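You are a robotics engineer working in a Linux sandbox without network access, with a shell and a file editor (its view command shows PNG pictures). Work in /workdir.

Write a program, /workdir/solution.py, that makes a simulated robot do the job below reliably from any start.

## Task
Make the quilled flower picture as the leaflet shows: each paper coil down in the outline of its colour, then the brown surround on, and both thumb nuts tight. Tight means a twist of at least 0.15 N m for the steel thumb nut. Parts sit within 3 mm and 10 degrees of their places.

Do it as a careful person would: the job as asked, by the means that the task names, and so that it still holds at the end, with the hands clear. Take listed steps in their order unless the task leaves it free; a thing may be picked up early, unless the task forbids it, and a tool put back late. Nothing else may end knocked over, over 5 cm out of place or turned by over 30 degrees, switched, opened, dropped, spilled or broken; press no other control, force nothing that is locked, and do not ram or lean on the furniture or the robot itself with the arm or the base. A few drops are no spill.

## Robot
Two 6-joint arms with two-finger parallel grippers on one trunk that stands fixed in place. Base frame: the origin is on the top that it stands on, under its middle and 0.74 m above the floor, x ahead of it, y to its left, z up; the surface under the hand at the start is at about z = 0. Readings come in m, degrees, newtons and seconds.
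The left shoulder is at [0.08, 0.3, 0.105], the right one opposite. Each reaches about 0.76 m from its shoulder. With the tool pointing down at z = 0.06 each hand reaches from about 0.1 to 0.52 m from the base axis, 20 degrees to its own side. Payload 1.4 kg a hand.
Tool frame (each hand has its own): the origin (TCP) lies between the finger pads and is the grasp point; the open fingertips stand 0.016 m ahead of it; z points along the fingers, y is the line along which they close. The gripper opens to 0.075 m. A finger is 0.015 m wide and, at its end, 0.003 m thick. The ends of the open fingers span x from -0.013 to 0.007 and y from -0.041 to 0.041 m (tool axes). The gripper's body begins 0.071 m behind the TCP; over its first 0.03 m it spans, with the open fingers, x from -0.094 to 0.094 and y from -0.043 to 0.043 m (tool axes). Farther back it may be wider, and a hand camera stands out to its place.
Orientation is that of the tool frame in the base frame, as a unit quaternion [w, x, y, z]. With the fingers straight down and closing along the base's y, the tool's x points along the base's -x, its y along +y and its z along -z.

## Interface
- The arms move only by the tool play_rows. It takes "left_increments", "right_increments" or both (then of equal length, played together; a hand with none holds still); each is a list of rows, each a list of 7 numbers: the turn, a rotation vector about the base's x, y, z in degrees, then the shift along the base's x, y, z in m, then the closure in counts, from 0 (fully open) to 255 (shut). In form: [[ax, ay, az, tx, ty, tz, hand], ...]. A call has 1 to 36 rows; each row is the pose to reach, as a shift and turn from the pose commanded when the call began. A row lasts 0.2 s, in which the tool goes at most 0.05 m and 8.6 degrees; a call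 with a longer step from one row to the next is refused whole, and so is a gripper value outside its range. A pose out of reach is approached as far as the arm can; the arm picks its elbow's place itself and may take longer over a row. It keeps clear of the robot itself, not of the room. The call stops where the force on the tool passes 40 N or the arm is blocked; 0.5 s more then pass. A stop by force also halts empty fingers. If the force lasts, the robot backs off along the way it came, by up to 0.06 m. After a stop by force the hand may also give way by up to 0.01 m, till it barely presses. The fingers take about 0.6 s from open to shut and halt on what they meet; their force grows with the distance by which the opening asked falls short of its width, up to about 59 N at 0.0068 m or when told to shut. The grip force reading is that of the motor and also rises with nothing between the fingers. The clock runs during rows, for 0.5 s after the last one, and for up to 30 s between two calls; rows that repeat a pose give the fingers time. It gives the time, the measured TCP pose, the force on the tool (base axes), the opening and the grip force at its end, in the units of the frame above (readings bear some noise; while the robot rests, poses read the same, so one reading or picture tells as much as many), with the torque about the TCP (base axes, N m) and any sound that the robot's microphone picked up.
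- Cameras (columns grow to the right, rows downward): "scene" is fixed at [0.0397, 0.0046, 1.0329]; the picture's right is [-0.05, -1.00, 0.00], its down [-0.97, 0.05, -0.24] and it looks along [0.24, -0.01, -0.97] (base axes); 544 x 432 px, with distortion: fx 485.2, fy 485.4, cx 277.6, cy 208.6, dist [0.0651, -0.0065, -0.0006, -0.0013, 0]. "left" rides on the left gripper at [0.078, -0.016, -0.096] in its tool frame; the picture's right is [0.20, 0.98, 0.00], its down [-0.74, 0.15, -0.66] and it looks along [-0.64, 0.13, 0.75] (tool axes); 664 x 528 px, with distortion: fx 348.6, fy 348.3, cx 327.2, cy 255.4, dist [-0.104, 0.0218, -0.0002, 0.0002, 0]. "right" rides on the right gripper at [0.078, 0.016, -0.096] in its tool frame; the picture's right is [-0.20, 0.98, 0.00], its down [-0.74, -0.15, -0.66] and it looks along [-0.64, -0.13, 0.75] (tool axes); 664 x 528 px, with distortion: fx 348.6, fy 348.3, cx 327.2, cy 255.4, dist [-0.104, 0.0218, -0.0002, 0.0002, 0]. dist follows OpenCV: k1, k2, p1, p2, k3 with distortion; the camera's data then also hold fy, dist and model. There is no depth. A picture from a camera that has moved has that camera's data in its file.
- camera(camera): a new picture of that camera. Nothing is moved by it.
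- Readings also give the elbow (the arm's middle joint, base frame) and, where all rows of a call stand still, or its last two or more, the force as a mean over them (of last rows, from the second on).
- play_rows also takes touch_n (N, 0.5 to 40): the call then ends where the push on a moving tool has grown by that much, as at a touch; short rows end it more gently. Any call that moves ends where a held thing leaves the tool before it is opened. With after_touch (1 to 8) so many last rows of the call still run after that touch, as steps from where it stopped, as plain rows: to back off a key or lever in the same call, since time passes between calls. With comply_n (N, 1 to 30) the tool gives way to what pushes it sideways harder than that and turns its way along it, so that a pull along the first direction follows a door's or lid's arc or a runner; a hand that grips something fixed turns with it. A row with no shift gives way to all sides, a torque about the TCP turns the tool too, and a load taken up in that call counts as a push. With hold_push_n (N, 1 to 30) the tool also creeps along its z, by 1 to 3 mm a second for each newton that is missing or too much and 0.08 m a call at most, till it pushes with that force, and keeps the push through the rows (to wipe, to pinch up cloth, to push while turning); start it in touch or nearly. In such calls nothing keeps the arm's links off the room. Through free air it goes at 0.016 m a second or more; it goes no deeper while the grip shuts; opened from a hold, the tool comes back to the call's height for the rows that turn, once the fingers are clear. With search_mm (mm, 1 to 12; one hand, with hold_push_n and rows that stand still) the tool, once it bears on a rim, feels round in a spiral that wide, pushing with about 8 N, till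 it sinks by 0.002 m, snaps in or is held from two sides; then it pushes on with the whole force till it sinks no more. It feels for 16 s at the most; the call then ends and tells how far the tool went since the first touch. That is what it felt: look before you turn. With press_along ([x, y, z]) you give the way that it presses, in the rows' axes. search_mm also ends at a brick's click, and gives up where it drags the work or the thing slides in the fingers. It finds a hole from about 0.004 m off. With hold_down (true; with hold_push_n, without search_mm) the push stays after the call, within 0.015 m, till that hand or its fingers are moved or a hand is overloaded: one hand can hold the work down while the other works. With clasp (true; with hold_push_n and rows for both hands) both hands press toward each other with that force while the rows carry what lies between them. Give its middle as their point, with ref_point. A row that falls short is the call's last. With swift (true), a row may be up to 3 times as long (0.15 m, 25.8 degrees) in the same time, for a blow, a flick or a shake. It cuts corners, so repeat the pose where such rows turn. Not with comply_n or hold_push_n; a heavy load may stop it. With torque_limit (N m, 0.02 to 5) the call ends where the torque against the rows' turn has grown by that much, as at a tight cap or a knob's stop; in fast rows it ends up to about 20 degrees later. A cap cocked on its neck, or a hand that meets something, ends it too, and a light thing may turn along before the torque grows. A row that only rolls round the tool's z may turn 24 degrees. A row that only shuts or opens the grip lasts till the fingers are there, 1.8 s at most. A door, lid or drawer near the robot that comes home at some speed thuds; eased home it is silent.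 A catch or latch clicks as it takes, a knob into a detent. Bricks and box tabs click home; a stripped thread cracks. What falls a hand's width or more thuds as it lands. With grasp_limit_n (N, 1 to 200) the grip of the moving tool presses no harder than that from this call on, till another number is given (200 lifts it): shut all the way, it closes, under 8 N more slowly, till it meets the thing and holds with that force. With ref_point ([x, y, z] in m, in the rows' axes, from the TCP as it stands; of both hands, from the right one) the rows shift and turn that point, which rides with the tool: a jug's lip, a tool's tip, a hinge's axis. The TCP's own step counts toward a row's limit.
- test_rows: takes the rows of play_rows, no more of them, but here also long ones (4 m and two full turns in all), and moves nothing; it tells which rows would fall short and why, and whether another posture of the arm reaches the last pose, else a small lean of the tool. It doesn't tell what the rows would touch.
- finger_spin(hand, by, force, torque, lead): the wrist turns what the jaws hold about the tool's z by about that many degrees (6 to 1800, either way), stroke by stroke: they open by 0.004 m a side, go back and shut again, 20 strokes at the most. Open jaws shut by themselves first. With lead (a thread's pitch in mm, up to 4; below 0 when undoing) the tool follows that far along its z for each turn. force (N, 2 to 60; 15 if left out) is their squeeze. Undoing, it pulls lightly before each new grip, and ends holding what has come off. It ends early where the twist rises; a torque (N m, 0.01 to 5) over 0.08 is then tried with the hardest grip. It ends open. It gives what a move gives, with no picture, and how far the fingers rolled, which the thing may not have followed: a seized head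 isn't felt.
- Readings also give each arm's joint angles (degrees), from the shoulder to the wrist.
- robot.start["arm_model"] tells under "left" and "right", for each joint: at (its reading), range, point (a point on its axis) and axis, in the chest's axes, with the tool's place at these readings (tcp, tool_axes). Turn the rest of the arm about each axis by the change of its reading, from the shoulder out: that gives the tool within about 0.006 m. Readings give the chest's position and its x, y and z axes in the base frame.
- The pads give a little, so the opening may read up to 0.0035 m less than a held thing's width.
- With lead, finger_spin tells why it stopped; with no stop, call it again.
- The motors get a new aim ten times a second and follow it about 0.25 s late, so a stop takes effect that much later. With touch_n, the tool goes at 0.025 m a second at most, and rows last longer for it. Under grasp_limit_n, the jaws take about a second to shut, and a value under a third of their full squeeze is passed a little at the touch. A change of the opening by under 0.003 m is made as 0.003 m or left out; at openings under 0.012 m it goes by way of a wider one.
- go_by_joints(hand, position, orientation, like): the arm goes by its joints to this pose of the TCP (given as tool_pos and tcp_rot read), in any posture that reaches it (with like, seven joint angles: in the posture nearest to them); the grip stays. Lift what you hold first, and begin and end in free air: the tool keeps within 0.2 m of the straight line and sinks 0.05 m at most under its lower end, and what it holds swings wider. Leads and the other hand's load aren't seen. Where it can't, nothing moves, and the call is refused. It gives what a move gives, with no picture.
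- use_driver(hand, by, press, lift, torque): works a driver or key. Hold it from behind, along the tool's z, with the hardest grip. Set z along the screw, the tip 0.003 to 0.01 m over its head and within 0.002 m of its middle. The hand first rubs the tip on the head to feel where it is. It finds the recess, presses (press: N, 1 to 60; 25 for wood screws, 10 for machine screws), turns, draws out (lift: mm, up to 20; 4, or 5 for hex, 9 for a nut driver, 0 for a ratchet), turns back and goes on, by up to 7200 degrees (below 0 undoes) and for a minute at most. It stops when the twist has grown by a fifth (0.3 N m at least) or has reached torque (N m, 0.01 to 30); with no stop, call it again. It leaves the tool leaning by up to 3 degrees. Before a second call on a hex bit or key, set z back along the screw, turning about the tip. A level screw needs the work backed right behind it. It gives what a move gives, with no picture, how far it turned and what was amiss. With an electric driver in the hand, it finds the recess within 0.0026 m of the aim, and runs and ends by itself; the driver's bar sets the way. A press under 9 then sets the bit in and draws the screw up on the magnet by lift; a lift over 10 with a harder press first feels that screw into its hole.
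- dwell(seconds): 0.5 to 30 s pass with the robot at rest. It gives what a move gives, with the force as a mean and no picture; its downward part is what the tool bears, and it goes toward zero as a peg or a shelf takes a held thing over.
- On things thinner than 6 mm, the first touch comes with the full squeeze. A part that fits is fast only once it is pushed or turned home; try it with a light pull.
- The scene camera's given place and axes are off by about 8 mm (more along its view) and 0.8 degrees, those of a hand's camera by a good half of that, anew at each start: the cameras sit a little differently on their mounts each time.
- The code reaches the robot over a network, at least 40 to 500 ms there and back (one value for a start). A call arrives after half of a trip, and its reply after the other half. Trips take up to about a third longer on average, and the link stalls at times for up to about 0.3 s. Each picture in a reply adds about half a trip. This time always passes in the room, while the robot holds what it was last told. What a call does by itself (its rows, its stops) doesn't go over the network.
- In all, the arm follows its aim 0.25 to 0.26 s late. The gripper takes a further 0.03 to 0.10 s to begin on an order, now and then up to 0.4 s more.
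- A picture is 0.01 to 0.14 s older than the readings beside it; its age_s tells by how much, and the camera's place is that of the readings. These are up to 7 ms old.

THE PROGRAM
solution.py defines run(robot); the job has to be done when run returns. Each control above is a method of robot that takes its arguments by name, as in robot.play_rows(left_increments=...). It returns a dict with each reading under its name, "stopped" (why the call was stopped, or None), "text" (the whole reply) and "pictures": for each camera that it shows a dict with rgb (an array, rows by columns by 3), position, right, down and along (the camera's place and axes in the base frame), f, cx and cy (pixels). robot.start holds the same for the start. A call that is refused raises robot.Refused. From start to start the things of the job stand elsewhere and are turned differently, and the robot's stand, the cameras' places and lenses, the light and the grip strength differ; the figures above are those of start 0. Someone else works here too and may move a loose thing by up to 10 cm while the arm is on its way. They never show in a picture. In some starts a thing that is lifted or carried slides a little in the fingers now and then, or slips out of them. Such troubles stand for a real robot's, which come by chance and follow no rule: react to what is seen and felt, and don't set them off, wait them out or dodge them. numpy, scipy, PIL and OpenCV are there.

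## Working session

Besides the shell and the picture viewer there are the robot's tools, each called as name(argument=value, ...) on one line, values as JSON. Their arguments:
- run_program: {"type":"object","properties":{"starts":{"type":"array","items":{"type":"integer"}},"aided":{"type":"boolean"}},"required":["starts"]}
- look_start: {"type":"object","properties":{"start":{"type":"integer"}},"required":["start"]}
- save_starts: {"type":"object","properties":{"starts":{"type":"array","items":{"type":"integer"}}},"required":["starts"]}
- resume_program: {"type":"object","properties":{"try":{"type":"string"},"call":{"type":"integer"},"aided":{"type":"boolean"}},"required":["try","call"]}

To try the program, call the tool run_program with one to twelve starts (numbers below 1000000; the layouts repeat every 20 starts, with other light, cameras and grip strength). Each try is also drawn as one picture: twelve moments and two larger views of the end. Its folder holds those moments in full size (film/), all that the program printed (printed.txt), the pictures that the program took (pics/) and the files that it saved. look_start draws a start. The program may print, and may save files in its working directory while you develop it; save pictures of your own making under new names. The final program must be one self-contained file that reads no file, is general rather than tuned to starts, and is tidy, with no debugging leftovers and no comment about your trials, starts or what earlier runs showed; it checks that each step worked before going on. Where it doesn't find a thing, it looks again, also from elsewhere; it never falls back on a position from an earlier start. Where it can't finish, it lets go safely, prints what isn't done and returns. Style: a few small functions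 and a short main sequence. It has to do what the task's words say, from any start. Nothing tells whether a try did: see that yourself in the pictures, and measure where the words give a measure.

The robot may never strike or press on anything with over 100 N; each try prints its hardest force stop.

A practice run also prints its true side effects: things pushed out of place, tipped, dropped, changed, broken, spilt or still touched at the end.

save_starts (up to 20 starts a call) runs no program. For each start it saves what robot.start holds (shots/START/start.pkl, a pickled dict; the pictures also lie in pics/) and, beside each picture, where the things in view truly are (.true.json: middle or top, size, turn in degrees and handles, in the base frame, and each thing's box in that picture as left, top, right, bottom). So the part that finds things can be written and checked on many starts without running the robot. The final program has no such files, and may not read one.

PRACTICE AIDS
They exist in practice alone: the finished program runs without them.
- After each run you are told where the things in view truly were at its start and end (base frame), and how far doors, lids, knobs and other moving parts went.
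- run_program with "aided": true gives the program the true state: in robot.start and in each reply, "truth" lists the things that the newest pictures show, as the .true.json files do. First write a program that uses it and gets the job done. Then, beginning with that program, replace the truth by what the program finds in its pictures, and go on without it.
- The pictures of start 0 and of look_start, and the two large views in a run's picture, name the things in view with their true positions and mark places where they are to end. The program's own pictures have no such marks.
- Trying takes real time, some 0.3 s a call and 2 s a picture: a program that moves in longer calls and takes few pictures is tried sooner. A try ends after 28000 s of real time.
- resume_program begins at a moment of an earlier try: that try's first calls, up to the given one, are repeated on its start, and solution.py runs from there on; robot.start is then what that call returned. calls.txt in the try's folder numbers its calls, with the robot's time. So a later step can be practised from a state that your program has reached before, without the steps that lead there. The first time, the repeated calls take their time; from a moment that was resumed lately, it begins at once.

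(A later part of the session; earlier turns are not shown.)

run_program(starts=[300,302,303,307,309,310,311,312,314,317,318,319], aided=false)

```text
start 300: the program ran to its end; ended at 1441 s after 752 calls; force stops 0; side effects: none; picture: runs/030_start300/film.png
truly, at the start (base frame, m): centre coil middle [0.316, -0.114, 0.025], turned -16.0 degrees; petal coil middle [0.227, -0.306, 0.025], turned 160.0 degrees; petal coil middle [0.335, -0.174, 0.025], turned -49.0 degrees; petal coil middle [0.198, -0.111, 0.011], turned 79.0 degrees; petal coil middle [0.398, -0.178, 0.025], turned -9.0 degrees; petal coil middle [0.335, -0.306, 0.025], turned -89.0 degrees; leaf coil middle [0.362, -0.071, 0.025], turned -71.0 degrees; bud coil middle [0.218, -0.263, 0.025], turned -88.0 degrees; leaf coil middle [0.53, -0.15, 0.025], turned 55.0 degrees; bud coil middle [0.505, -0.013, 0.025], turned 46.0 degrees; picture surround middle [0.335, 0.35, 0.03], turned -90.0 degrees; steel thumb nut middle [0.537, 0.13, 0.023], turned 1.0 degrees; steel thumb nut middle [0.507, 0.261, 0.023], turned -9.0 degrees; quilling board middle [0.38, 0.085, 0.013], turned -90.0 degrees; picture panel middle [0.335, 0.085, 0.034], turned -90.0 degrees; quilling leaflet middle [0.669, 0.108, 0.133], turned -91.0 degrees
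truly, at the end (base frame, m): centre coil middle [0.355, 0.086, 0.037], turned 101.0 degrees; petal coil middle [0.396, 0.087, 0.037], turned 2.0 degrees; petal coil middle [0.369, 0.046, 0.037], turned -70.0 degrees; petal coil middle [0.322, 0.06, 0.037], turned -142.0 degrees; petal coil middle [0.32, 0.109, 0.037], turned 146.0 degrees; petal coil middle [0.366, 0.125, 0.037], turned 74.0 degrees; leaf coil middle [0.274, 0.052, 0.037], turned -69.0 degrees; bud coil middle [0.308, 0.15, 0.037], turned -119.0 degrees; leaf coil middle [0.272, 0.113, 0.037], turned 72.0 degrees; bud coil middle [0.313, 0.018, 0.037], turned -17.0 degrees; picture surround middle [0.335, 0.084, 0.034], turned -88.0 degrees; steel thumb nut middle [0.338, -0.018, 0.047], turned -35.0 degrees; steel thumb nut middle [0.332, 0.188, 0.047], turned 36.0 degrees; orange t-shirt middle [0.394, 0.657, 0.038], its own corners (two of the hem, then the upper outer ends) [[0.35, 0.672, 0.005], [0.405, 0.675, 0.005], [0.493, 0.676, 0.005], [0.349, 0.605, 0.005]], the middle of its top edge [0.424, 0.655, 0.061], 19% lying open; grey shirt tray middle [0.4, 0.665, 0.043], turned -90.0 degrees
The picture is finished.

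start 302: the program ran to its end; ended at 1421 s after 754 calls; force stops 0; side effects: none; picture: runs/030_start302/film.png
truly, at the start (base frame, m): centre coil middle [0.179, -0.087, 0.025], turned 81.0 degrees; petal coil middle [0.129, -0.168, 0.009], turned -91.0 degrees; petal coil middle [0.291, -0.196, 0.025], turned -147.0 degrees; petal coil middle [0.25, -0.071, 0.025], turned 175.0 degrees; petal coil middle [0.487, -0.208, 0.025], turned 53.0 degrees; petal coil middle [0.442, -0.298, 0.025], turned -170.0 degrees; leaf coil middle [0.408, -0.134, 0.025], turned -131.0 degrees; bud coil middle [0.211, -0.331, 0.009], turned 0.0 degrees; leaf coil middle [0.306, -0.308, 0.025], turned 45.0 degrees; bud coil middle [0.443, -0.012, 0.025], turned -120.0 degrees; picture surround middle [0.285, 0.35, 0.03], turned -90.0 degrees; steel thumb nut middle [0.351, -0.084, 0.023], turned 41.0 degrees; steel thumb nut middle [0.479, 0.19, 0.023], turned 132.0 degrees; quilling board middle [0.33, 0.085, 0.013], turned -90.0 degrees; picture panel middle [0.285, 0.085, 0.034], turned -90.0 degrees; quilling leaflet middle [0.613, 0.1, 0.133], turned -90.0 degrees
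truly, at the end (base frame, m): centre coil middle [0.306, 0.086, 0.037], turned -171.0 degrees; petal coil middle [0.347, 0.086, 0.037], turned 1.0 degrees; petal coil middle [0.319, 0.047, 0.037], turned -71.0 degrees; petal coil middle [0.273, 0.061, 0.037], turned -143.0 degrees; petal coil middle [0.272, 0.11, 0.037], turned 145.0 degrees; petal coil middle [0.318, 0.125, 0.037], turned 73.0 degrees; leaf coil middle [0.225, 0.054, 0.037], turned -70.0 degrees; bud coil middle [0.261, 0.152, 0.037], turned -155.0 degrees; leaf coil middle [0.224, 0.116, 0.037], turned 71.0 degrees; bud coil middle [0.262, 0.02, 0.037], turned -63.0 degrees; picture surround middle [0.286, 0.085, 0.034], turned -89.0 degrees; steel thumb nut middle [0.287, -0.017, 0.047], turned 16.0 degrees; steel thumb nut middle [0.285, 0.189, 0.047], turned -149.0 degrees; orange t-shirt middle [0.344, 0.657, 0.038], its own corners (two of the hem, then the upper outer ends) [[0.3, 0.672, 0.005], [0.355, 0.675, 0.005], [0.443, 0.676, 0.005], [0.299, 0.605, 0.005]], the middle of its top edge [0.374, 0.655, 0.061], 19% lying open; grey shirt tray middle [0.35, 0.665, 0.043], turned -90.0 degrees; picture panel middle [0.286, 0.086, 0.034], turned -90.0 degrees
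The picture is finished.

start 303: the program ran to its end; ended at 1360 s after 716 calls; force stops 0; side effects: none; picture: runs/030_start303/film.png
truly, at the start (base frame, m): centre coil middle [0.201, -0.134, 0.009], turned 80.0 degrees; petal coil middle [0.252, -0.31, 0.025], turned 46.0 degrees; petal coil middle [0.462, -0.364, 0.025], turned 89.0 degrees; petal coil middle [0.198, -0.021, 0.009], turned -92.0 degrees; petal coil middle [0.334, -0.224, 0.025], turned 90.0 degrees; petal coil middle [0.542, -0.282, 0.025], turned 19.0 degrees; leaf coil middle [0.53, 0.035, 0.025], turned -77.0 degrees; bud coil middle [0.2, -0.216, 0.009], turned 7.0 degrees; leaf coil middle [0.49, -0.21, 0.025], turned -126.0 degrees; bud coil middle [0.532, -0.152, 0.025], turned 100.0 degrees; picture surround middle [0.335, 0.3, 0.03], turned -90.0 degrees; steel thumb nut middle [0.483, -0.101, 0.023], turned -154.0 degrees; steel thumb nut middle [0.531, 0.121, 0.023], turned -106.0 degrees; quilling board middle [0.38, 0.035, 0.013], turned -90.0 degrees; picture panel middle [0.335, 0.035, 0.034], turned -90.0 degrees; orange t-shirt middle [0.394, 0.607, 0.038], its own corners (two of the hem, then the upper outer ends) [[0.35, 0.622, 0.005], [0.405, 0.625, 0.005], [0.493, 0.626, 0.005], [0.349, 0.555, 0.005]], the middle of its top edge [0.424, 0.605, 0.061], 19% lying open
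truly, at the end (base frame, m): centre coil middle [0.355, 0.035, 0.037], turned -133.0 degrees; petal coil middle [0.396, 0.034, 0.037], turned -2.0 degrees; petal coil middle [0.366, -0.005, 0.037], turned -73.0 degrees; petal coil middle [0.321, 0.012, 0.037], turned -145.0 degrees; petal coil middle [0.321, 0.06, 0.037], turned 142.0 degrees; petal coil middle [0.368, 0.074, 0.037], turned 70.0 degrees; leaf coil middle [0.272, 0.006, 0.037], turned -72.0 degrees; bud coil middle [0.309, -0.03, 0.037], turned 55.0 degrees; leaf coil middle [0.274, 0.068, 0.037], turned -111.0 degrees; bud coil middle [0.312, 0.102, 0.037], turned 142.0 degrees; picture surround middle [0.335, 0.035, 0.034], turned -91.0 degrees; steel thumb nut middle [0.332, -0.068, 0.047], turned -99.0 degrees; steel thumb nut middle [0.337, 0.138, 0.047], turned 110.0 degrees; orange t-shirt middle [0.394, 0.607, 0.038], its own corners (two of the hem, then the upper outer ends) [[0.35, 0.622, 0.005], [0.405, 0.625, 0.005], [0.493, 0.626, 0.005], [0.349, 0.555, 0.005]], the middle of its top edge [0.424, 0.605, 0.061], 19% lying open; grey shirt tray middle [0.4, 0.615, 0.043], turned -90.0 degrees
The picture is finished.

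start 307: the program ran to its end; ended at 27 s after 27 calls; force stops 0; side effects: none; picture: runs/030_start307/film.png
truly, at the start (base frame, m): centre coil middle [0.176, -0.003, 0.009], turned -139.0 degrees; petal coil middle [0.27, -0.065, 0.025], turned -50.0 degrees; petal coil middle [0.538, -0.063, 0.025], turned -38.0 degrees; petal coil middle [0.28, 0.008, 0.025], turned 48.0 degrees; petal coil middle [0.48, -0.043, 0.025], turned 77.0 degrees; petal coil middle [0.328, -0.133, 0.025], turned -92.0 degrees; leaf coil middle [0.393, -0.033, 0.025], turned 170.0 degrees; bud coil middle [0.206, -0.105, 0.009], turned 90.0 degrees; leaf coil middle [0.488, -0.158, 0.025], turned -95.0 degrees; bud coil middle [0.494, 0.077, 0.025], turned 118.0 degrees; picture surround middle [0.335, 0.45, 0.03], turned -90.0 degrees; steel thumb nut middle [0.525, 0.024, 0.023], turned -68.0 degrees; steel thumb nut middle [0.54, 0.24, 0.023], turned 113.0 degrees; quilling board middle [0.38, 0.185, 0.013], turned -90.0 degrees; picture panel middle [0.335, 0.185, 0.034], turned -90.0 degrees; quilling leaflet middle [0.665, 0.185, 0.133], turned -90.0 degrees
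truly, at the end (base frame, m): centre coil middle [0.176, -0.003, 0.009], turned -139.0 degrees; petal coil middle [0.27, -0.065, 0.025], turned -50.0 degrees; petal coil middle [0.538, -0.063, 0.025], turned -38.0 degrees; petal coil middle [0.28, 0.008, 0.025], turned 48.0 degrees; petal coil middle [0.48, -0.043, 0.025], turned 77.0 degrees; petal coil middle [0.328, -0.133, 0.025], turned -92.0 degrees; leaf coil middle [0.393, -0.033, 0.025], turned 170.0 degrees; bud coil middle [0.206, -0.105, 0.009], turned 90.0 degrees; leaf coil middle [0.488, -0.158, 0.025], turned -95.0 degrees; bud coil middle [0.494, 0.077, 0.025], turned 118.0 degrees; picture surround middle [0.335, 0.45, 0.03], turned -90.0 degrees; steel thumb nut middle [0.525, 0.024, 0.023], turned -68.0 degrees; steel thumb nut middle [0.54, 0.24, 0.023], turned 113.0 degrees; picture panel middle [0.335, 0.185, 0.034], turned -90.0 degrees; quilling board middle [0.38, 0.185, 0.013], turned -90.0 degrees
Setback: the flower is not in sight
Setback: the flower is not in sight
Setback: the flower is not in sight
Not done: everything.

start 309: the program ran to its end; ended at 1846 s after 906 calls; force stops 0; side effects: none; picture: runs/030_start309/film.png
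truly, at the start (base frame, m): centre coil middle [0.144, 0.064, 0.009], turned -58.0 degrees; petal coil middle [0.146, -0.21, 0.011], turned 113.0 degrees; petal coil middle [0.331, -0.29, 0.025], turned 16.0 degrees; petal coil middle [0.268, -0.062, 0.025], turned 19.0 degrees; petal coil middle [0.421, -0.294, 0.025], turned -27.0 degrees; petal coil middle [0.443, -0.183, 0.025], turned 117.0 degrees; leaf coil middle [0.336, -0.11, 0.025], turned 159.0 degrees; bud coil middle [0.181, -0.285, 0.025], turned 102.0 degrees; leaf coil middle [0.305, -0.202, 0.025], turned 160.0 degrees; bud coil middle [0.459, 0.002, 0.025], turned 139.0 degrees; picture surround middle [0.285, 0.35, 0.03], turned -90.0 degrees; steel thumb nut middle [0.444, 0.051, 0.023], turned 88.0 degrees; steel thumb nut middle [0.439, -0.089, 0.023], turned -90.0 degrees; quilling board middle [0.33, 0.085, 0.013], turned -90.0 degrees; picture panel middle [0.285, 0.085, 0.034], turned -90.0 degrees; quilling leaflet middle [0.627, 0.087, 0.133], turned -90.0 degrees
truly, at the end (base frame, m): centre coil middle [0.305, 0.085, 0.037], turned -80.0 degrees; petal coil middle [0.347, 0.084, 0.037], turned -1.0 degrees; petal coil middle [0.317, 0.045, 0.037], turned -73.0 degrees; petal coil middle [0.271, 0.061, 0.037], turned -145.0 degrees; petal coil middle [0.273, 0.109, 0.037], turned 143.0 degrees; petal coil middle [0.319, 0.124, 0.037], turned 71.0 degrees; leaf coil middle [0.223, 0.055, 0.037], turned -72.0 degrees; bud coil middle [0.262, 0.151, 0.037], turned 56.0 degrees; leaf coil middle [0.225, 0.117, 0.037], turned -112.0 degrees; bud coil middle [0.26, 0.019, 0.037], turned -1.0 degrees; picture surround middle [0.286, 0.085, 0.034], turned -91.0 degrees; steel thumb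 nut middle [0.287, 0.188, 0.047], turned -27.0 degrees; steel thumb nut middle [0.284, -0.018, 0.047], turned 157.0 degrees; orange t-shirt middle [0.344, 0.657, 0.038], its own corners (two of the hem, then the upper outer ends) [[0.3, 0.672, 0.005], [0.355, 0.675, 0.005], [0.443, 0.676, 0.005], [0.299, 0.605, 0.005]], the middle of its top edge [0.374, 0.655, 0.061], 19% lying open; grey shirt tray middle [0.35, 0.665, 0.043], turned -90.0 degrees
Setback: the right arm stopped: out of reach
Setback: the right arm stopped: out of reach
Setback: the right arm stopped: out of reach
Setback: the right arm stopped: stopped in row 4 (right hand): the held thing left the tool; the commanded pose is now the measured one
Setback: the part isn't properly between the fingers
Setback: the right arm stopped: out of reach
Setback: the right arm stopped: out of reach
Setback: the right arm stopped: out of reach
Setback: the part isn't properly between the fingers
Setback: the part isn't properly between the fingers
The picture is finished.

start 310: the program ran to its end; ended at 1321 s after 655 calls; force stops 0; side effects: none; picture: runs/030_start310/film.png
truly, at the start (base frame, m): centre coil middle [0.175, -0.109, 0.009], turned 175.0 degrees; petal coil middle [0.232, -0.33, 0.025], turned -95.0 degrees; petal coil middle [0.441, -0.197, 0.025], turned -177.0 degrees; petal coil middle [0.261, -0.16, 0.025], turned -41.0 degrees; petal coil middle [0.523, -0.233, 0.025], turned -56.0 degrees; petal coil middle [0.518, -0.292, 0.025], turned 51.0 degrees; leaf coil middle [0.42, -0.14, 0.025], turned -20.0 degrees; bud coil middle [0.183, -0.297, 0.009], turned -104.0 degrees; leaf coil middle [0.331, -0.219, 0.025], turned -106.0 degrees; bud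 coil middle [0.522, -0.162, 0.025], turned -117.0 degrees; picture surround middle [0.335, 0.3, 0.03], turned -90.0 degrees; steel thumb nut middle [0.52, -0.086, 0.023], turned 60.0 degrees; steel thumb nut middle [0.477, 0.187, 0.023], turned 125.0 degrees; quilling board middle [0.38, 0.035, 0.013], turned -90.0 degrees; picture panel middle [0.335, 0.035, 0.034], turned -90.0 degrees; orange t-shirt middle [0.394, 0.607, 0.038], its own corners (two of the hem, then the upper outer ends) [[0.35, 0.622, 0.005], [0.405, 0.625, 0.005], [0.493, 0.626, 0.005], [0.349, 0.555, 0.005]], the middle of its top edge [0.424, 0.605, 0.061], 19% lying open
truly, at the end (base frame, m): centre coil middle [0.356, 0.035, 0.037], turned -113.0 degrees; petal coil middle [0.397, 0.034, 0.037], turned -1.0 degrees; petal coil middle [0.368, -0.005, 0.037], turned -72.0 degrees; petal coil middle [0.322, 0.011, 0.037], turned -144.0 degrees; petal coil middle [0.322, 0.06, 0.037], turned 143.0 degrees; petal coil middle [0.369, 0.074, 0.037], turned 71.0 degrees; leaf coil middle [0.274, 0.004, 0.037], turned 109.0 degrees; bud coil middle [0.312, 0.101, 0.037], turned -8.0 degrees; leaf coil middle [0.275, 0.066, 0.037], turned -111.0 degrees; bud coil middle [0.311, -0.031, 0.037], turned 174.0 degrees; picture surround middle [0.335, 0.034, 0.034], turned -91.0 degrees; steel thumb nut middle [0.334, -0.068, 0.047], turned -7.0 degrees; steel thumb nut middle [0.337, 0.138, 0.047], turned 16.0 degrees; orange t-shirt middle [0.394, 0.607, 0.038], its own corners (two of the hem, then the upper outer ends) [[0.35, 0.622, 0.005], [0.405, 0.625, 0.005], [0.493, 0.626, 0.005], [0.349, 0.555, 0.005]], the middle of its top edge [0.424, 0.605, 0.061], 19% lying open; grey shirt tray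 middle [0.4, 0.615, 0.043], turned -90.0 degrees
The picture is finished.

start 311: the program ran to its end; ended at 1691 s after 821 calls; force stops 0; side effects: none; picture: runs/030_start311/film.png
truly, at the start (base frame, m): centre coil middle [0.167, -0.076, 0.009], turned -112.0 degrees; petal coil middle [0.266, -0.291, 0.025], turned -114.0 degrees; petal coil middle [0.33, -0.283, 0.025], turned 132.0 degrees; petal coil middle [0.304, -0.101, 0.025], turned -38.0 degrees; petal coil middle [0.53, -0.19, 0.025], turned -6.0 degrees; petal coil middle [0.505, -0.244, 0.025], turned 0.0 degrees; leaf coil middle [0.506, -0.005, 0.025], turned 177.0 degrees; bud coil middle [0.195, -0.206, 0.009], turned 89.0 degrees; leaf coil middle [0.358, -0.197, 0.025], turned -59.0 degrees; bud coil middle [0.527, 0.037, 0.025], turned -137.0 degrees; picture surround middle [0.335, 0.35, 0.03], turned -90.0 degrees; steel thumb nut middle [0.479, 0.096, 0.023], turned 85.0 degrees; steel thumb nut middle [0.506, 0.242, 0.023], turned -32.0 degrees; quilling board middle [0.38, 0.085, 0.013], turned -90.0 degrees; picture panel middle [0.335, 0.085, 0.034], turned -90.0 degrees; quilling leaflet middle [0.671, 0.048, 0.133], turned -89.0 degrees
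truly, at the end (base frame, m): centre coil middle [0.355, 0.086, 0.037], turned 1.0 degrees; petal coil middle [0.397, 0.087, 0.037], turned 2.0 degrees; petal coil middle [0.369, 0.047, 0.037], turned -70.0 degrees; petal coil middle [0.322, 0.061, 0.037], turned -142.0 degrees; petal coil middle [0.321, 0.11, 0.037], turned 146.0 degrees; petal coil middle [0.367, 0.126, 0.037], turned 74.0 degrees; leaf coil middle [0.275, 0.052, 0.037], turned -68.0 degrees; bud coil middle [0.309, 0.151, 0.037], turned -64.0 degrees; leaf coil middle [0.273, 0.114, 0.037], turned -108.0 degrees; bud coil middle [0.313, 0.019, 0.037], turned -93.0 degrees; picture surround middle [0.335, 0.085, 0.034], turned -88.0 degrees; steel thumb nut middle [0.332, 0.188, 0.047], turned 98.0 degrees; steel thumb nut middle [0.338, -0.018, 0.047], turned -106.0 degrees; orange t-shirt middle [0.394, 0.657, 0.038], its own corners (two of the hem, then the upper outer ends) [[0.35, 0.672, 0.005], [0.405, 0.675, 0.005], [0.493, 0.676, 0.005], [0.349, 0.605, 0.005]], the middle of its top edge [0.424, 0.655, 0.061], 19% lying open; grey shirt tray middle [0.4, 0.665, 0.043], turned -90.0 degrees
Setback: the pink part is not where it was
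The picture is finished.

start 312: the program ran to its end; ended at 1479 s after 733 calls; force stops 0; side effects: none; picture: runs/030_start312/film.png
truly, at the start (base frame, m): centre coil middle [0.173, -0.129, 0.009], turned -106.0 degrees; petal coil middle [0.172, -0.281, 0.009], turned 55.0 degrees; petal coil middle [0.412, -0.332, 0.025], turned 141.0 degrees; petal coil middle [0.175, -0.073, 0.009], turned 99.0 degrees; petal coil middle [0.381, -0.229, 0.025], turned -165.0 degrees; petal coil middle [0.359, -0.335, 0.025], turned 87.0 degrees; leaf coil middle [0.38, -0.174, 0.025], turned -167.0 degrees; bud coil middle [0.228, -0.327, 0.025], turned -81.0 degrees; leaf coil middle [0.5, -0.288, 0.025], turned 95.0 degrees; bud coil middle [0.483, -0.015, 0.025], turned -41.0 degrees; picture surround middle [0.335, 0.3, 0.03], turned -90.0 degrees; steel thumb nut middle [0.494, -0.143, 0.023], turned -151.0 degrees; steel thumb nut middle [0.513, 0.153, 0.023], turned 60.0 degrees; quilling board middle [0.38, 0.035, 0.013], turned -90.0 degrees; picture panel middle [0.335, 0.035, 0.034], turned -90.0 degrees; orange t-shirt middle [0.394, 0.607, 0.038], its own corners (two of the hem, then the upper outer ends) [[0.35, 0.622, 0.005], [0.405, 0.625, 0.005], [0.493, 0.626, 0.005], [0.349, 0.555, 0.005]], the middle of its top edge [0.424, 0.605, 0.061], 19% lying open
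truly, at the end (base frame, m): centre coil middle [0.355, 0.034, 0.037], turned 141.0 degrees; petal coil middle [0.396, 0.033, 0.037], turned -1.0 degrees; petal coil middle [0.367, -0.005, 0.037], turned -73.0 degrees; petal coil middle [0.321, 0.011, 0.037], turned -146.0 degrees; petal coil middle [0.322, 0.059, 0.037], turned 143.0 degrees; petal coil middle [0.368, 0.073, 0.037], turned 71.0 degrees; leaf coil middle [0.273, 0.005, 0.037], turned -71.0 degrees; bud coil middle [0.312, 0.101, 0.037], turned -61.0 degrees; leaf coil middle [0.275, 0.067, 0.037], turned -111.0 degrees; bud coil middle [0.31, -0.031, 0.037], turned -64.0 degrees; picture surround middle [0.335, 0.034, 0.034], turned -92.0 degrees; steel thumb nut middle [0.332, -0.068, 0.047], turned -58.0 degrees; steel thumb nut middle [0.337, 0.138, 0.047], turned 132.0 degrees; orange t-shirt middle [0.394, 0.607, 0.038], its own corners (two of the hem, then the upper outer ends) [[0.35, 0.622, 0.005], [0.405, 0.625, 0.005], [0.493, 0.626, 0.005], [0.349, 0.555, 0.005]], the middle of its top edge [0.424, 0.605, 0.061], 19% lying open; grey shirt tray middle [0.4, 0.615, 0.043], turned -90.0 degrees
Setback: the part isn't properly between the fingers
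Setback: the surround has slid in the fingers
The picture is finished.

start 314: the program ran to its end; ended at 1484 s after 736 calls; force stops 0; side effects: none; picture: runs/030_start314/film.png
truly, at the start (base frame, m): centre coil middle [0.202, -0.065, 0.009], turned -136.0 degrees; petal coil middle [0.224, -0.142, 0.025], turned -81.0 degrees; petal coil middle [0.34, -0.185, 0.025], turned 10.0 degrees; petal coil middle [0.352, -0.055, 0.025], turned 134.0 degrees; petal coil middle [0.389, -0.245, 0.025], turned 46.0 degrees; petal coil middle [0.496, -0.121, 0.025], turned 9.0 degrees; leaf coil middle [0.487, -0.063, 0.025], turned -18.0 degrees; bud coil middle [0.265, -0.19, 0.025], turned -90.0 degrees; leaf coil middle [0.514, -0.217, 0.025], turned -54.0 degrees; bud coil middle [0.542, -0.063, 0.025], turned -10.0 degrees; picture surround middle [0.335, 0.4, 0.03], turned -90.0 degrees; steel thumb nut middle [0.513, 0.173, 0.023], turned -176.0 degrees; steel thumb nut middle [0.493, 0.013, 0.023], turned -35.0 degrees; quilling board middle [0.38, 0.135, 0.013], turned -90.0 degrees; picture panel middle [0.335, 0.135, 0.034], turned -90.0 degrees; quilling leaflet middle [0.672, 0.12, 0.133], turned -91.0 degrees
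truly, at the end (base frame, m): centre coil middle [0.355, 0.135, 0.037], turned 10.0 degrees; petal coil middle [0.397, 0.136, 0.037], turned 1.0 degrees; petal coil middle [0.369, 0.096, 0.037], turned -71.0 degrees; petal coil middle [0.322, 0.11, 0.037], turned -143.0 degrees; petal coil middle [0.322, 0.159, 0.037], turned 144.0 degrees; petal coil middle [0.368, 0.175, 0.037], turned 73.0 degrees; leaf coil middle [0.275, 0.103, 0.037], turned 110.0 degrees; bud coil middle [0.312, 0.069, 0.037], turned 31.0 degrees; leaf coil middle [0.274, 0.165, 0.037], turned 71.0 degrees; bud coil middle [0.311, 0.2, 0.037], turned -92.0 degrees; picture surround middle [0.336, 0.134, 0.034], turned -89.0 degrees; steel thumb nut middle [0.335, 0.238, 0.047], turned -69.0 degrees; steel thumb nut middle [0.337, 0.032, 0.047], turned -52.0 degrees; orange t-shirt middle [0.394, 0.707, 0.038], its own corners (two of the hem, then the upper outer ends) [[0.35, 0.722, 0.005], [0.405, 0.725, 0.005], [0.493, 0.726, 0.005], [0.349, 0.655, 0.005]], the middle of its top edge [0.424, 0.705, 0.061], 19% lying open; grey shirt tray middle [0.4, 0.715, 0.043], turned -90.0 degrees; picture panel middle [0.336, 0.135, 0.034], turned -89.0 degrees
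The picture is finished.

start 317: the program ran to its end; ended at 1631 s after 799 calls; force stops 1, the hardest at 41 N; side effects: none; picture: runs/030_start317/film.png
truly, at the start (base frame, m): centre coil middle [0.237, -0.156, 0.025], turned -123.0 degrees; petal coil middle [0.237, -0.209, 0.025], turned -58.0 degrees; petal coil middle [0.505, -0.294, 0.025], turned -47.0 degrees; petal coil middle [0.34, -0.14, 0.025], turned 70.0 degrees; petal coil middle [0.425, -0.284, 0.025], turned -4.0 degrees; petal coil middle [0.34, -0.21, 0.025], turned 170.0 degrees; leaf coil middle [0.476, 0.149, 0.025], turned -101.0 degrees; bud coil middle [0.23, -0.261, 0.025], turned 173.0 degrees; leaf coil middle [0.508, -0.24, 0.025], turned -6.0 degrees; bud coil middle [0.489, -0.071, 0.025], turned 43.0 degrees; picture surround middle [0.335, 0.3, 0.03], turned -90.0 degrees; steel thumb nut middle [0.502, 0.049, 0.023], turned 88.0 degrees; steel thumb nut middle [0.514, -0.138, 0.023], turned -45.0 degrees; quilling board middle [0.38, 0.035, 0.013], turned -90.0 degrees; picture panel middle [0.335, 0.035, 0.034], turned -90.0 degrees; orange t-shirt middle [0.394, 0.607, 0.038], its own corners (two of the hem, then the upper outer ends) [[0.35, 0.622, 0.005], [0.405, 0.625, 0.005], [0.493, 0.626, 0.005], [0.349, 0.555, 0.005]], the middle of its top edge [0.424, 0.605, 0.061], 19% lying open
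truly, at the end (base frame, m): centre coil middle [0.355, 0.034, 0.037], turned -6.0 degrees; petal coil middle [0.396, 0.033, 0.037], turned -2.0 degrees; petal coil middle [0.366, -0.005, 0.037], turned -75.0 degrees; petal coil middle [0.32, 0.011, 0.037], turned -146.0 degrees; petal coil middle [0.323, 0.061, 0.037], turned 142.0 degrees; petal coil middle [0.37, 0.073, 0.037], turned 69.0 degrees; leaf coil middle [0.273, 0.007, 0.037], turned -72.0 degrees; bud coil middle [0.314, 0.102, 0.037], turned -39.0 degrees; leaf coil middle [0.275, 0.069, 0.037], turned 68.0 degrees; bud coil middle [0.308, -0.03, 0.037], turned -67.0 degrees; picture surround middle [0.336, 0.035, 0.034], turned -93.0 degrees; steel thumb nut middle [0.339, 0.138, 0.047], turned 98.0 degrees; steel thumb nut middle [0.331, -0.068, 0.047], turned -44.0 degrees; orange t-shirt middle [0.394, 0.607, 0.038], its own corners (two of the hem, then the upper outer ends) [[0.35, 0.622, 0.005], [0.405, 0.625, 0.005], [0.493, 0.626, 0.005], [0.349, 0.555, 0.005]], the middle of its top edge [0.424, 0.605, 0.061], 19% lying open; grey shirt tray middle [0.4, 0.615, 0.043], turned -90.0 degrees
Setback: the right arm stopped: stopped in row 5 (right hand): the force on the tool passed its limit at 41 N (the readings are from after the stop); the commanded pose is now the measured one
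Setback: the left arm stopped: out of reach
The picture is finished.

start 318: the program ran to its end; ended at 1475 s after 809 calls; force stops 0; side effects: none; picture: runs/030_start318/film.png
truly, at the start (base frame, m): centre coil middle [0.18, -0.067, 0.009], turned -134.0 degrees; petal coil middle [0.185, -0.125, 0.009], turned -40.0 degrees; petal coil middle [0.433, -0.245, 0.025], turned -147.0 degrees; petal coil middle [0.178, -0.02, 0.009], turned 161.0 degrees; petal coil middle [0.506, -0.211, 0.025], turned -107.0 degrees; petal coil middle [0.431, -0.161, 0.025], turned 3.0 degrees; leaf coil middle [0.374, -0.003, 0.025], turned -2.0 degrees; bud coil middle [0.217, -0.196, 0.025], turned -21.0 degrees; leaf coil middle [0.341, -0.257, 0.025], turned -161.0 degrees; bud coil middle [0.526, -0.072, 0.025], turned -7.0 degrees; picture surround middle [0.335, 0.4, 0.03], turned -90.0 degrees; steel thumb nut middle [0.506, -0.018, 0.023], turned -100.0 degrees; steel thumb nut middle [0.496, 0.207, 0.023], turned 97.0 degrees; quilling board middle [0.38, 0.135, 0.013], turned -90.0 degrees; picture panel middle [0.335, 0.135, 0.034], turned -90.0 degrees; quilling leaflet middle [0.666, 0.126, 0.133], turned -91.0 degrees
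truly, at the end (base frame, m): centre coil middle [0.355, 0.136, 0.037], turned -139.0 degrees; petal coil middle [0.396, 0.138, 0.037], turned 3.0 degrees; petal coil middle [0.37, 0.097, 0.037], turned -69.0 degrees; petal coil middle [0.323, 0.11, 0.037], turned -141.0 degrees; petal coil middle [0.32, 0.159, 0.037], turned 147.0 degrees; petal coil middle [0.366, 0.176, 0.037], turned 76.0 degrees; leaf coil middle [0.275, 0.101, 0.037], turned -67.0 degrees; bud coil middle [0.308, 0.2, 0.037], turned 26.0 degrees; leaf coil middle [0.272, 0.163, 0.037], turned -107.0 degrees; bud coil middle [0.314, 0.068, 0.037], turned 177.0 degrees; picture surround middle [0.335, 0.135, 0.034], turned -87.0 degrees; steel thumb nut middle [0.34, 0.032, 0.047], turned -32.0 degrees; steel thumb nut middle [0.33, 0.238, 0.047], turned -8.0 degrees; orange t-shirt middle [0.394, 0.707, 0.038], its own corners (two of the hem, then the upper outer ends) [[0.35, 0.722, 0.005], [0.405, 0.725, 0.005], [0.493, 0.726, 0.005], [0.349, 0.655, 0.005]], the middle of its top edge [0.424, 0.705, 0.061], 19% lying open; grey shirt tray middle [0.4, 0.715, 0.043], turned -90.0 degrees; picture panel middle [0.335, 0.135, 0.034], turned -87.0 degrees
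Setback: the purple part is not where it was
Setback: the steel part is not where it was
Setback: the left arm stopped: stopped in row 2 (left hand): the held thing left the tool; the commanded pose is now the measured one
The picture is finished.

start 319: the program ran to its end; ended at 1700 s after 876 calls; force stops 0; side effects: none; picture: runs/030_start319/film.png
truly, at the start (base frame, m): centre coil middle [0.182, -0.175, 0.009], turned 140.0 degrees; petal coil middle [0.197, -0.394, 0.011], turned -115.0 degrees; petal coil middle [0.379, -0.392, 0.025], turned -50.0 degrees; petal coil middle [0.346, -0.218, 0.025], turned 156.0 degrees; petal coil middle [0.453, -0.322, 0.025], turned -123.0 degrees; petal coil middle [0.581, -0.313, 0.009], turned -78.0 degrees; leaf coil middle [0.517, 0.065, 0.025], turned 126.0 degrees; bud coil middle [0.2, -0.291, 0.009], turned -30.0 degrees; leaf coil middle [0.457, -0.404, 0.025], turned -13.0 degrees; bud coil middle [0.54, -0.138, 0.025], turned 91.0 degrees; picture surround middle [0.335, 0.25, 0.03], turned -90.0 degrees; steel thumb nut middle [0.484, -0.128, 0.023], turned -127.0 degrees; steel thumb nut middle [0.529, -0.237, 0.023], turned -21.0 degrees; orange t-shirt middle [0.394, 0.557, 0.038], its own corners (two of the hem, then the upper outer ends) [[0.35, 0.572, 0.005], [0.405, 0.575, 0.005], [0.493, 0.576, 0.005], [0.349, 0.505, 0.005]], the middle of its top edge [0.424, 0.555, 0.061], 19% lying open; grey shirt tray middle [0.4, 0.565, 0.043], turned -90.0 degrees; picture panel middle [0.335, -0.015, 0.034], turned -90.0 degrees
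truly, at the end (base frame, m): centre coil middle [0.355, -0.016, 0.037], turned -147.0 degrees; petal coil middle [0.396, -0.017, 0.037], turned -2.0 degrees; petal coil middle [0.366, -0.056, 0.037], turned -74.0 degrees; petal coil middle [0.32, -0.038, 0.037], turned -146.0 degrees; petal coil middle [0.322, 0.01, 0.037], turned 142.0 degrees; petal coil middle [0.369, 0.023, 0.037], turned 69.0 degrees; leaf coil middle [0.273, -0.043, 0.037], turned 108.0 degrees; bud coil middle [0.314, 0.052, 0.037], turned -72.0 degrees; leaf coil middle [0.276, 0.019, 0.037], turned 68.0 degrees; bud coil middle [0.308, -0.08, 0.037], turned 173.0 degrees; picture surround middle [0.335, -0.015, 0.034], turned -92.0 degrees; steel thumb nut middle [0.34, 0.088, 0.047], turned -124.0 degrees; steel thumb nut middle [0.331, -0.118, 0.047], turned -127.0 degrees; orange t-shirt middle [0.394, 0.557, 0.038], its own corners (two of the hem, then the upper outer ends) [[0.35, 0.572, 0.005], [0.405, 0.575, 0.005], [0.493, 0.576, 0.005], [0.349, 0.505, 0.005]], the middle of its top edge [0.424, 0.555, 0.061], 19% lying open; grey shirt tray middle [0.4, 0.565, 0.043], turned -90.0 degrees
Setback: the right arm stopped: stopped in row 15 (right hand): the held thing left the tool; the commanded pose is now the measured one
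Setback: the part isn't properly between the fingers
Setback: the surround has slid in the fingers
The picture is finished.
```

```bash
cd /workdir && ls && ls runs | tail -30 && ls runs/030_start307 runs/030_start307/pics && cat runs/030_start307/printed.txt && cat runs/030_start307/calls.txt
```

```text
__pycache__
base.py
build.sh
dbg.py
dev.py
ds.py
e1.py
e2.py
e3.py
e4.py
e5.py
ed.py
endchk.py
exp1.py
exp2.py
exp3.py
final.py
final_v1.py
good.pkl
kin.py
mk.sh
mk2.py
mont.py
names.py
old_explore.py
pics
pk
poses.pkl
quill.py
replay.py
runs
shots
show.py
solution.py
src
src_v1
src_v2
src_v3
src_v4
src_v5
src_v6
src_v7
src_v8
src_v9
st.sh
start0
sur
sur.py
t1.py
t10.py
t11.py
t12.py
t13.py
t14.py
t15.py
t16.py
t17.py
t18.py
t19.py
t2.py
t20.py
t21.py
t22.py
t23.py
t24.py
t25.py
t26.py
t27.py
t28.py
t29.py
t3.py
t30.py
t31.py
t32.py
t33.py
t34.py
t35.py
t36.py
t37.py
t38.py
t39.py
t4.py
t40.py
t41.py
t42.py
t43.py
t44.py
t45.py
t46.py
t47.py
t48.py
t49.py
t5.py
t50.py
t51.py
t52.py
t53.py
t54.py
t55.py
t56.py
t57.py
t58.py
t59.py
t6.py
t60.py
t61.py
t62.py
t63.py
t64.py
t65.py
t66.py
t67.py
t68.py
t69.py
t7.py
t70.py
t71.py
t72.py
t73.py
t74.py
t75.py
t76.py
t77.py
t78.py
t79.py
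t8.py
t80.py
t81.py
t82.py
t83.py
t9.py
t90.py
t91.py
t92.py
tr.py
v
vis.py
026_start251
026_start254
026_start257
026_start258
027_start260
027_start261
027_start263
027_start264
027_start265
027_start266
027_start268
027_start272
027_start273
027_start275
027_start276
027_start279
028_start200
029_start204
030_start300
030_start302
030_start303
030_start307
030_start309
030_start310
030_start311
030_start312
030_start314
030_start317
030_start318
030_start319
runs/030_start307:
calls.txt
film
film.png
pics
printed.txt
solution.py

runs/030_start307/pics:
000_left.json
000_left.png
000_right.json
000_right.png
000_scene.json
000_scene.png
002_scene.json
002_scene.png
004_scene.json
004_scene.png
006_scene.json
006_scene.png
008_scene.json
008_scene.png
011_scene.json
011_scene.png
013_scene.json
013_scene.png
015_scene.json
015_scene.png
017_scene.json
017_scene.png
020_scene.json
020_scene.png
022_scene.json
022_scene.png
024_scene.json
024_scene.png
026_scene.json
026_scene.png
Setback: the flower is not in sight
Setback: the flower is not in sight
Setback: the flower is not in sight
Not done: everything.
1 1.2 s dwell
2 1.6 s camera
3 3.4 s play_rows
4 3.8 s camera
5 5.7 s play_rows
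6 6.0 s camera
7 7.9 s play_rows
8 8.3 s camera
9 10.1 s play_rows
10 11.5 s dwell
11 11.8 s camera
12 13.3 s play_rows
13 13.7 s camera
14 15.0 s play_rows
15 15.3 s camera
16 16.6 s play_rows
17 16.9 s camera
18 18.2 s play_rows
19 19.6 s dwell
20 20.0 s camera
21 21.4 s play_rows
22 21.8 s camera
23 23.1 s play_rows
24 23.4 s camera
25 24.7 s play_rows
26 25.1 s camera
27 26.4 s play_rows
```

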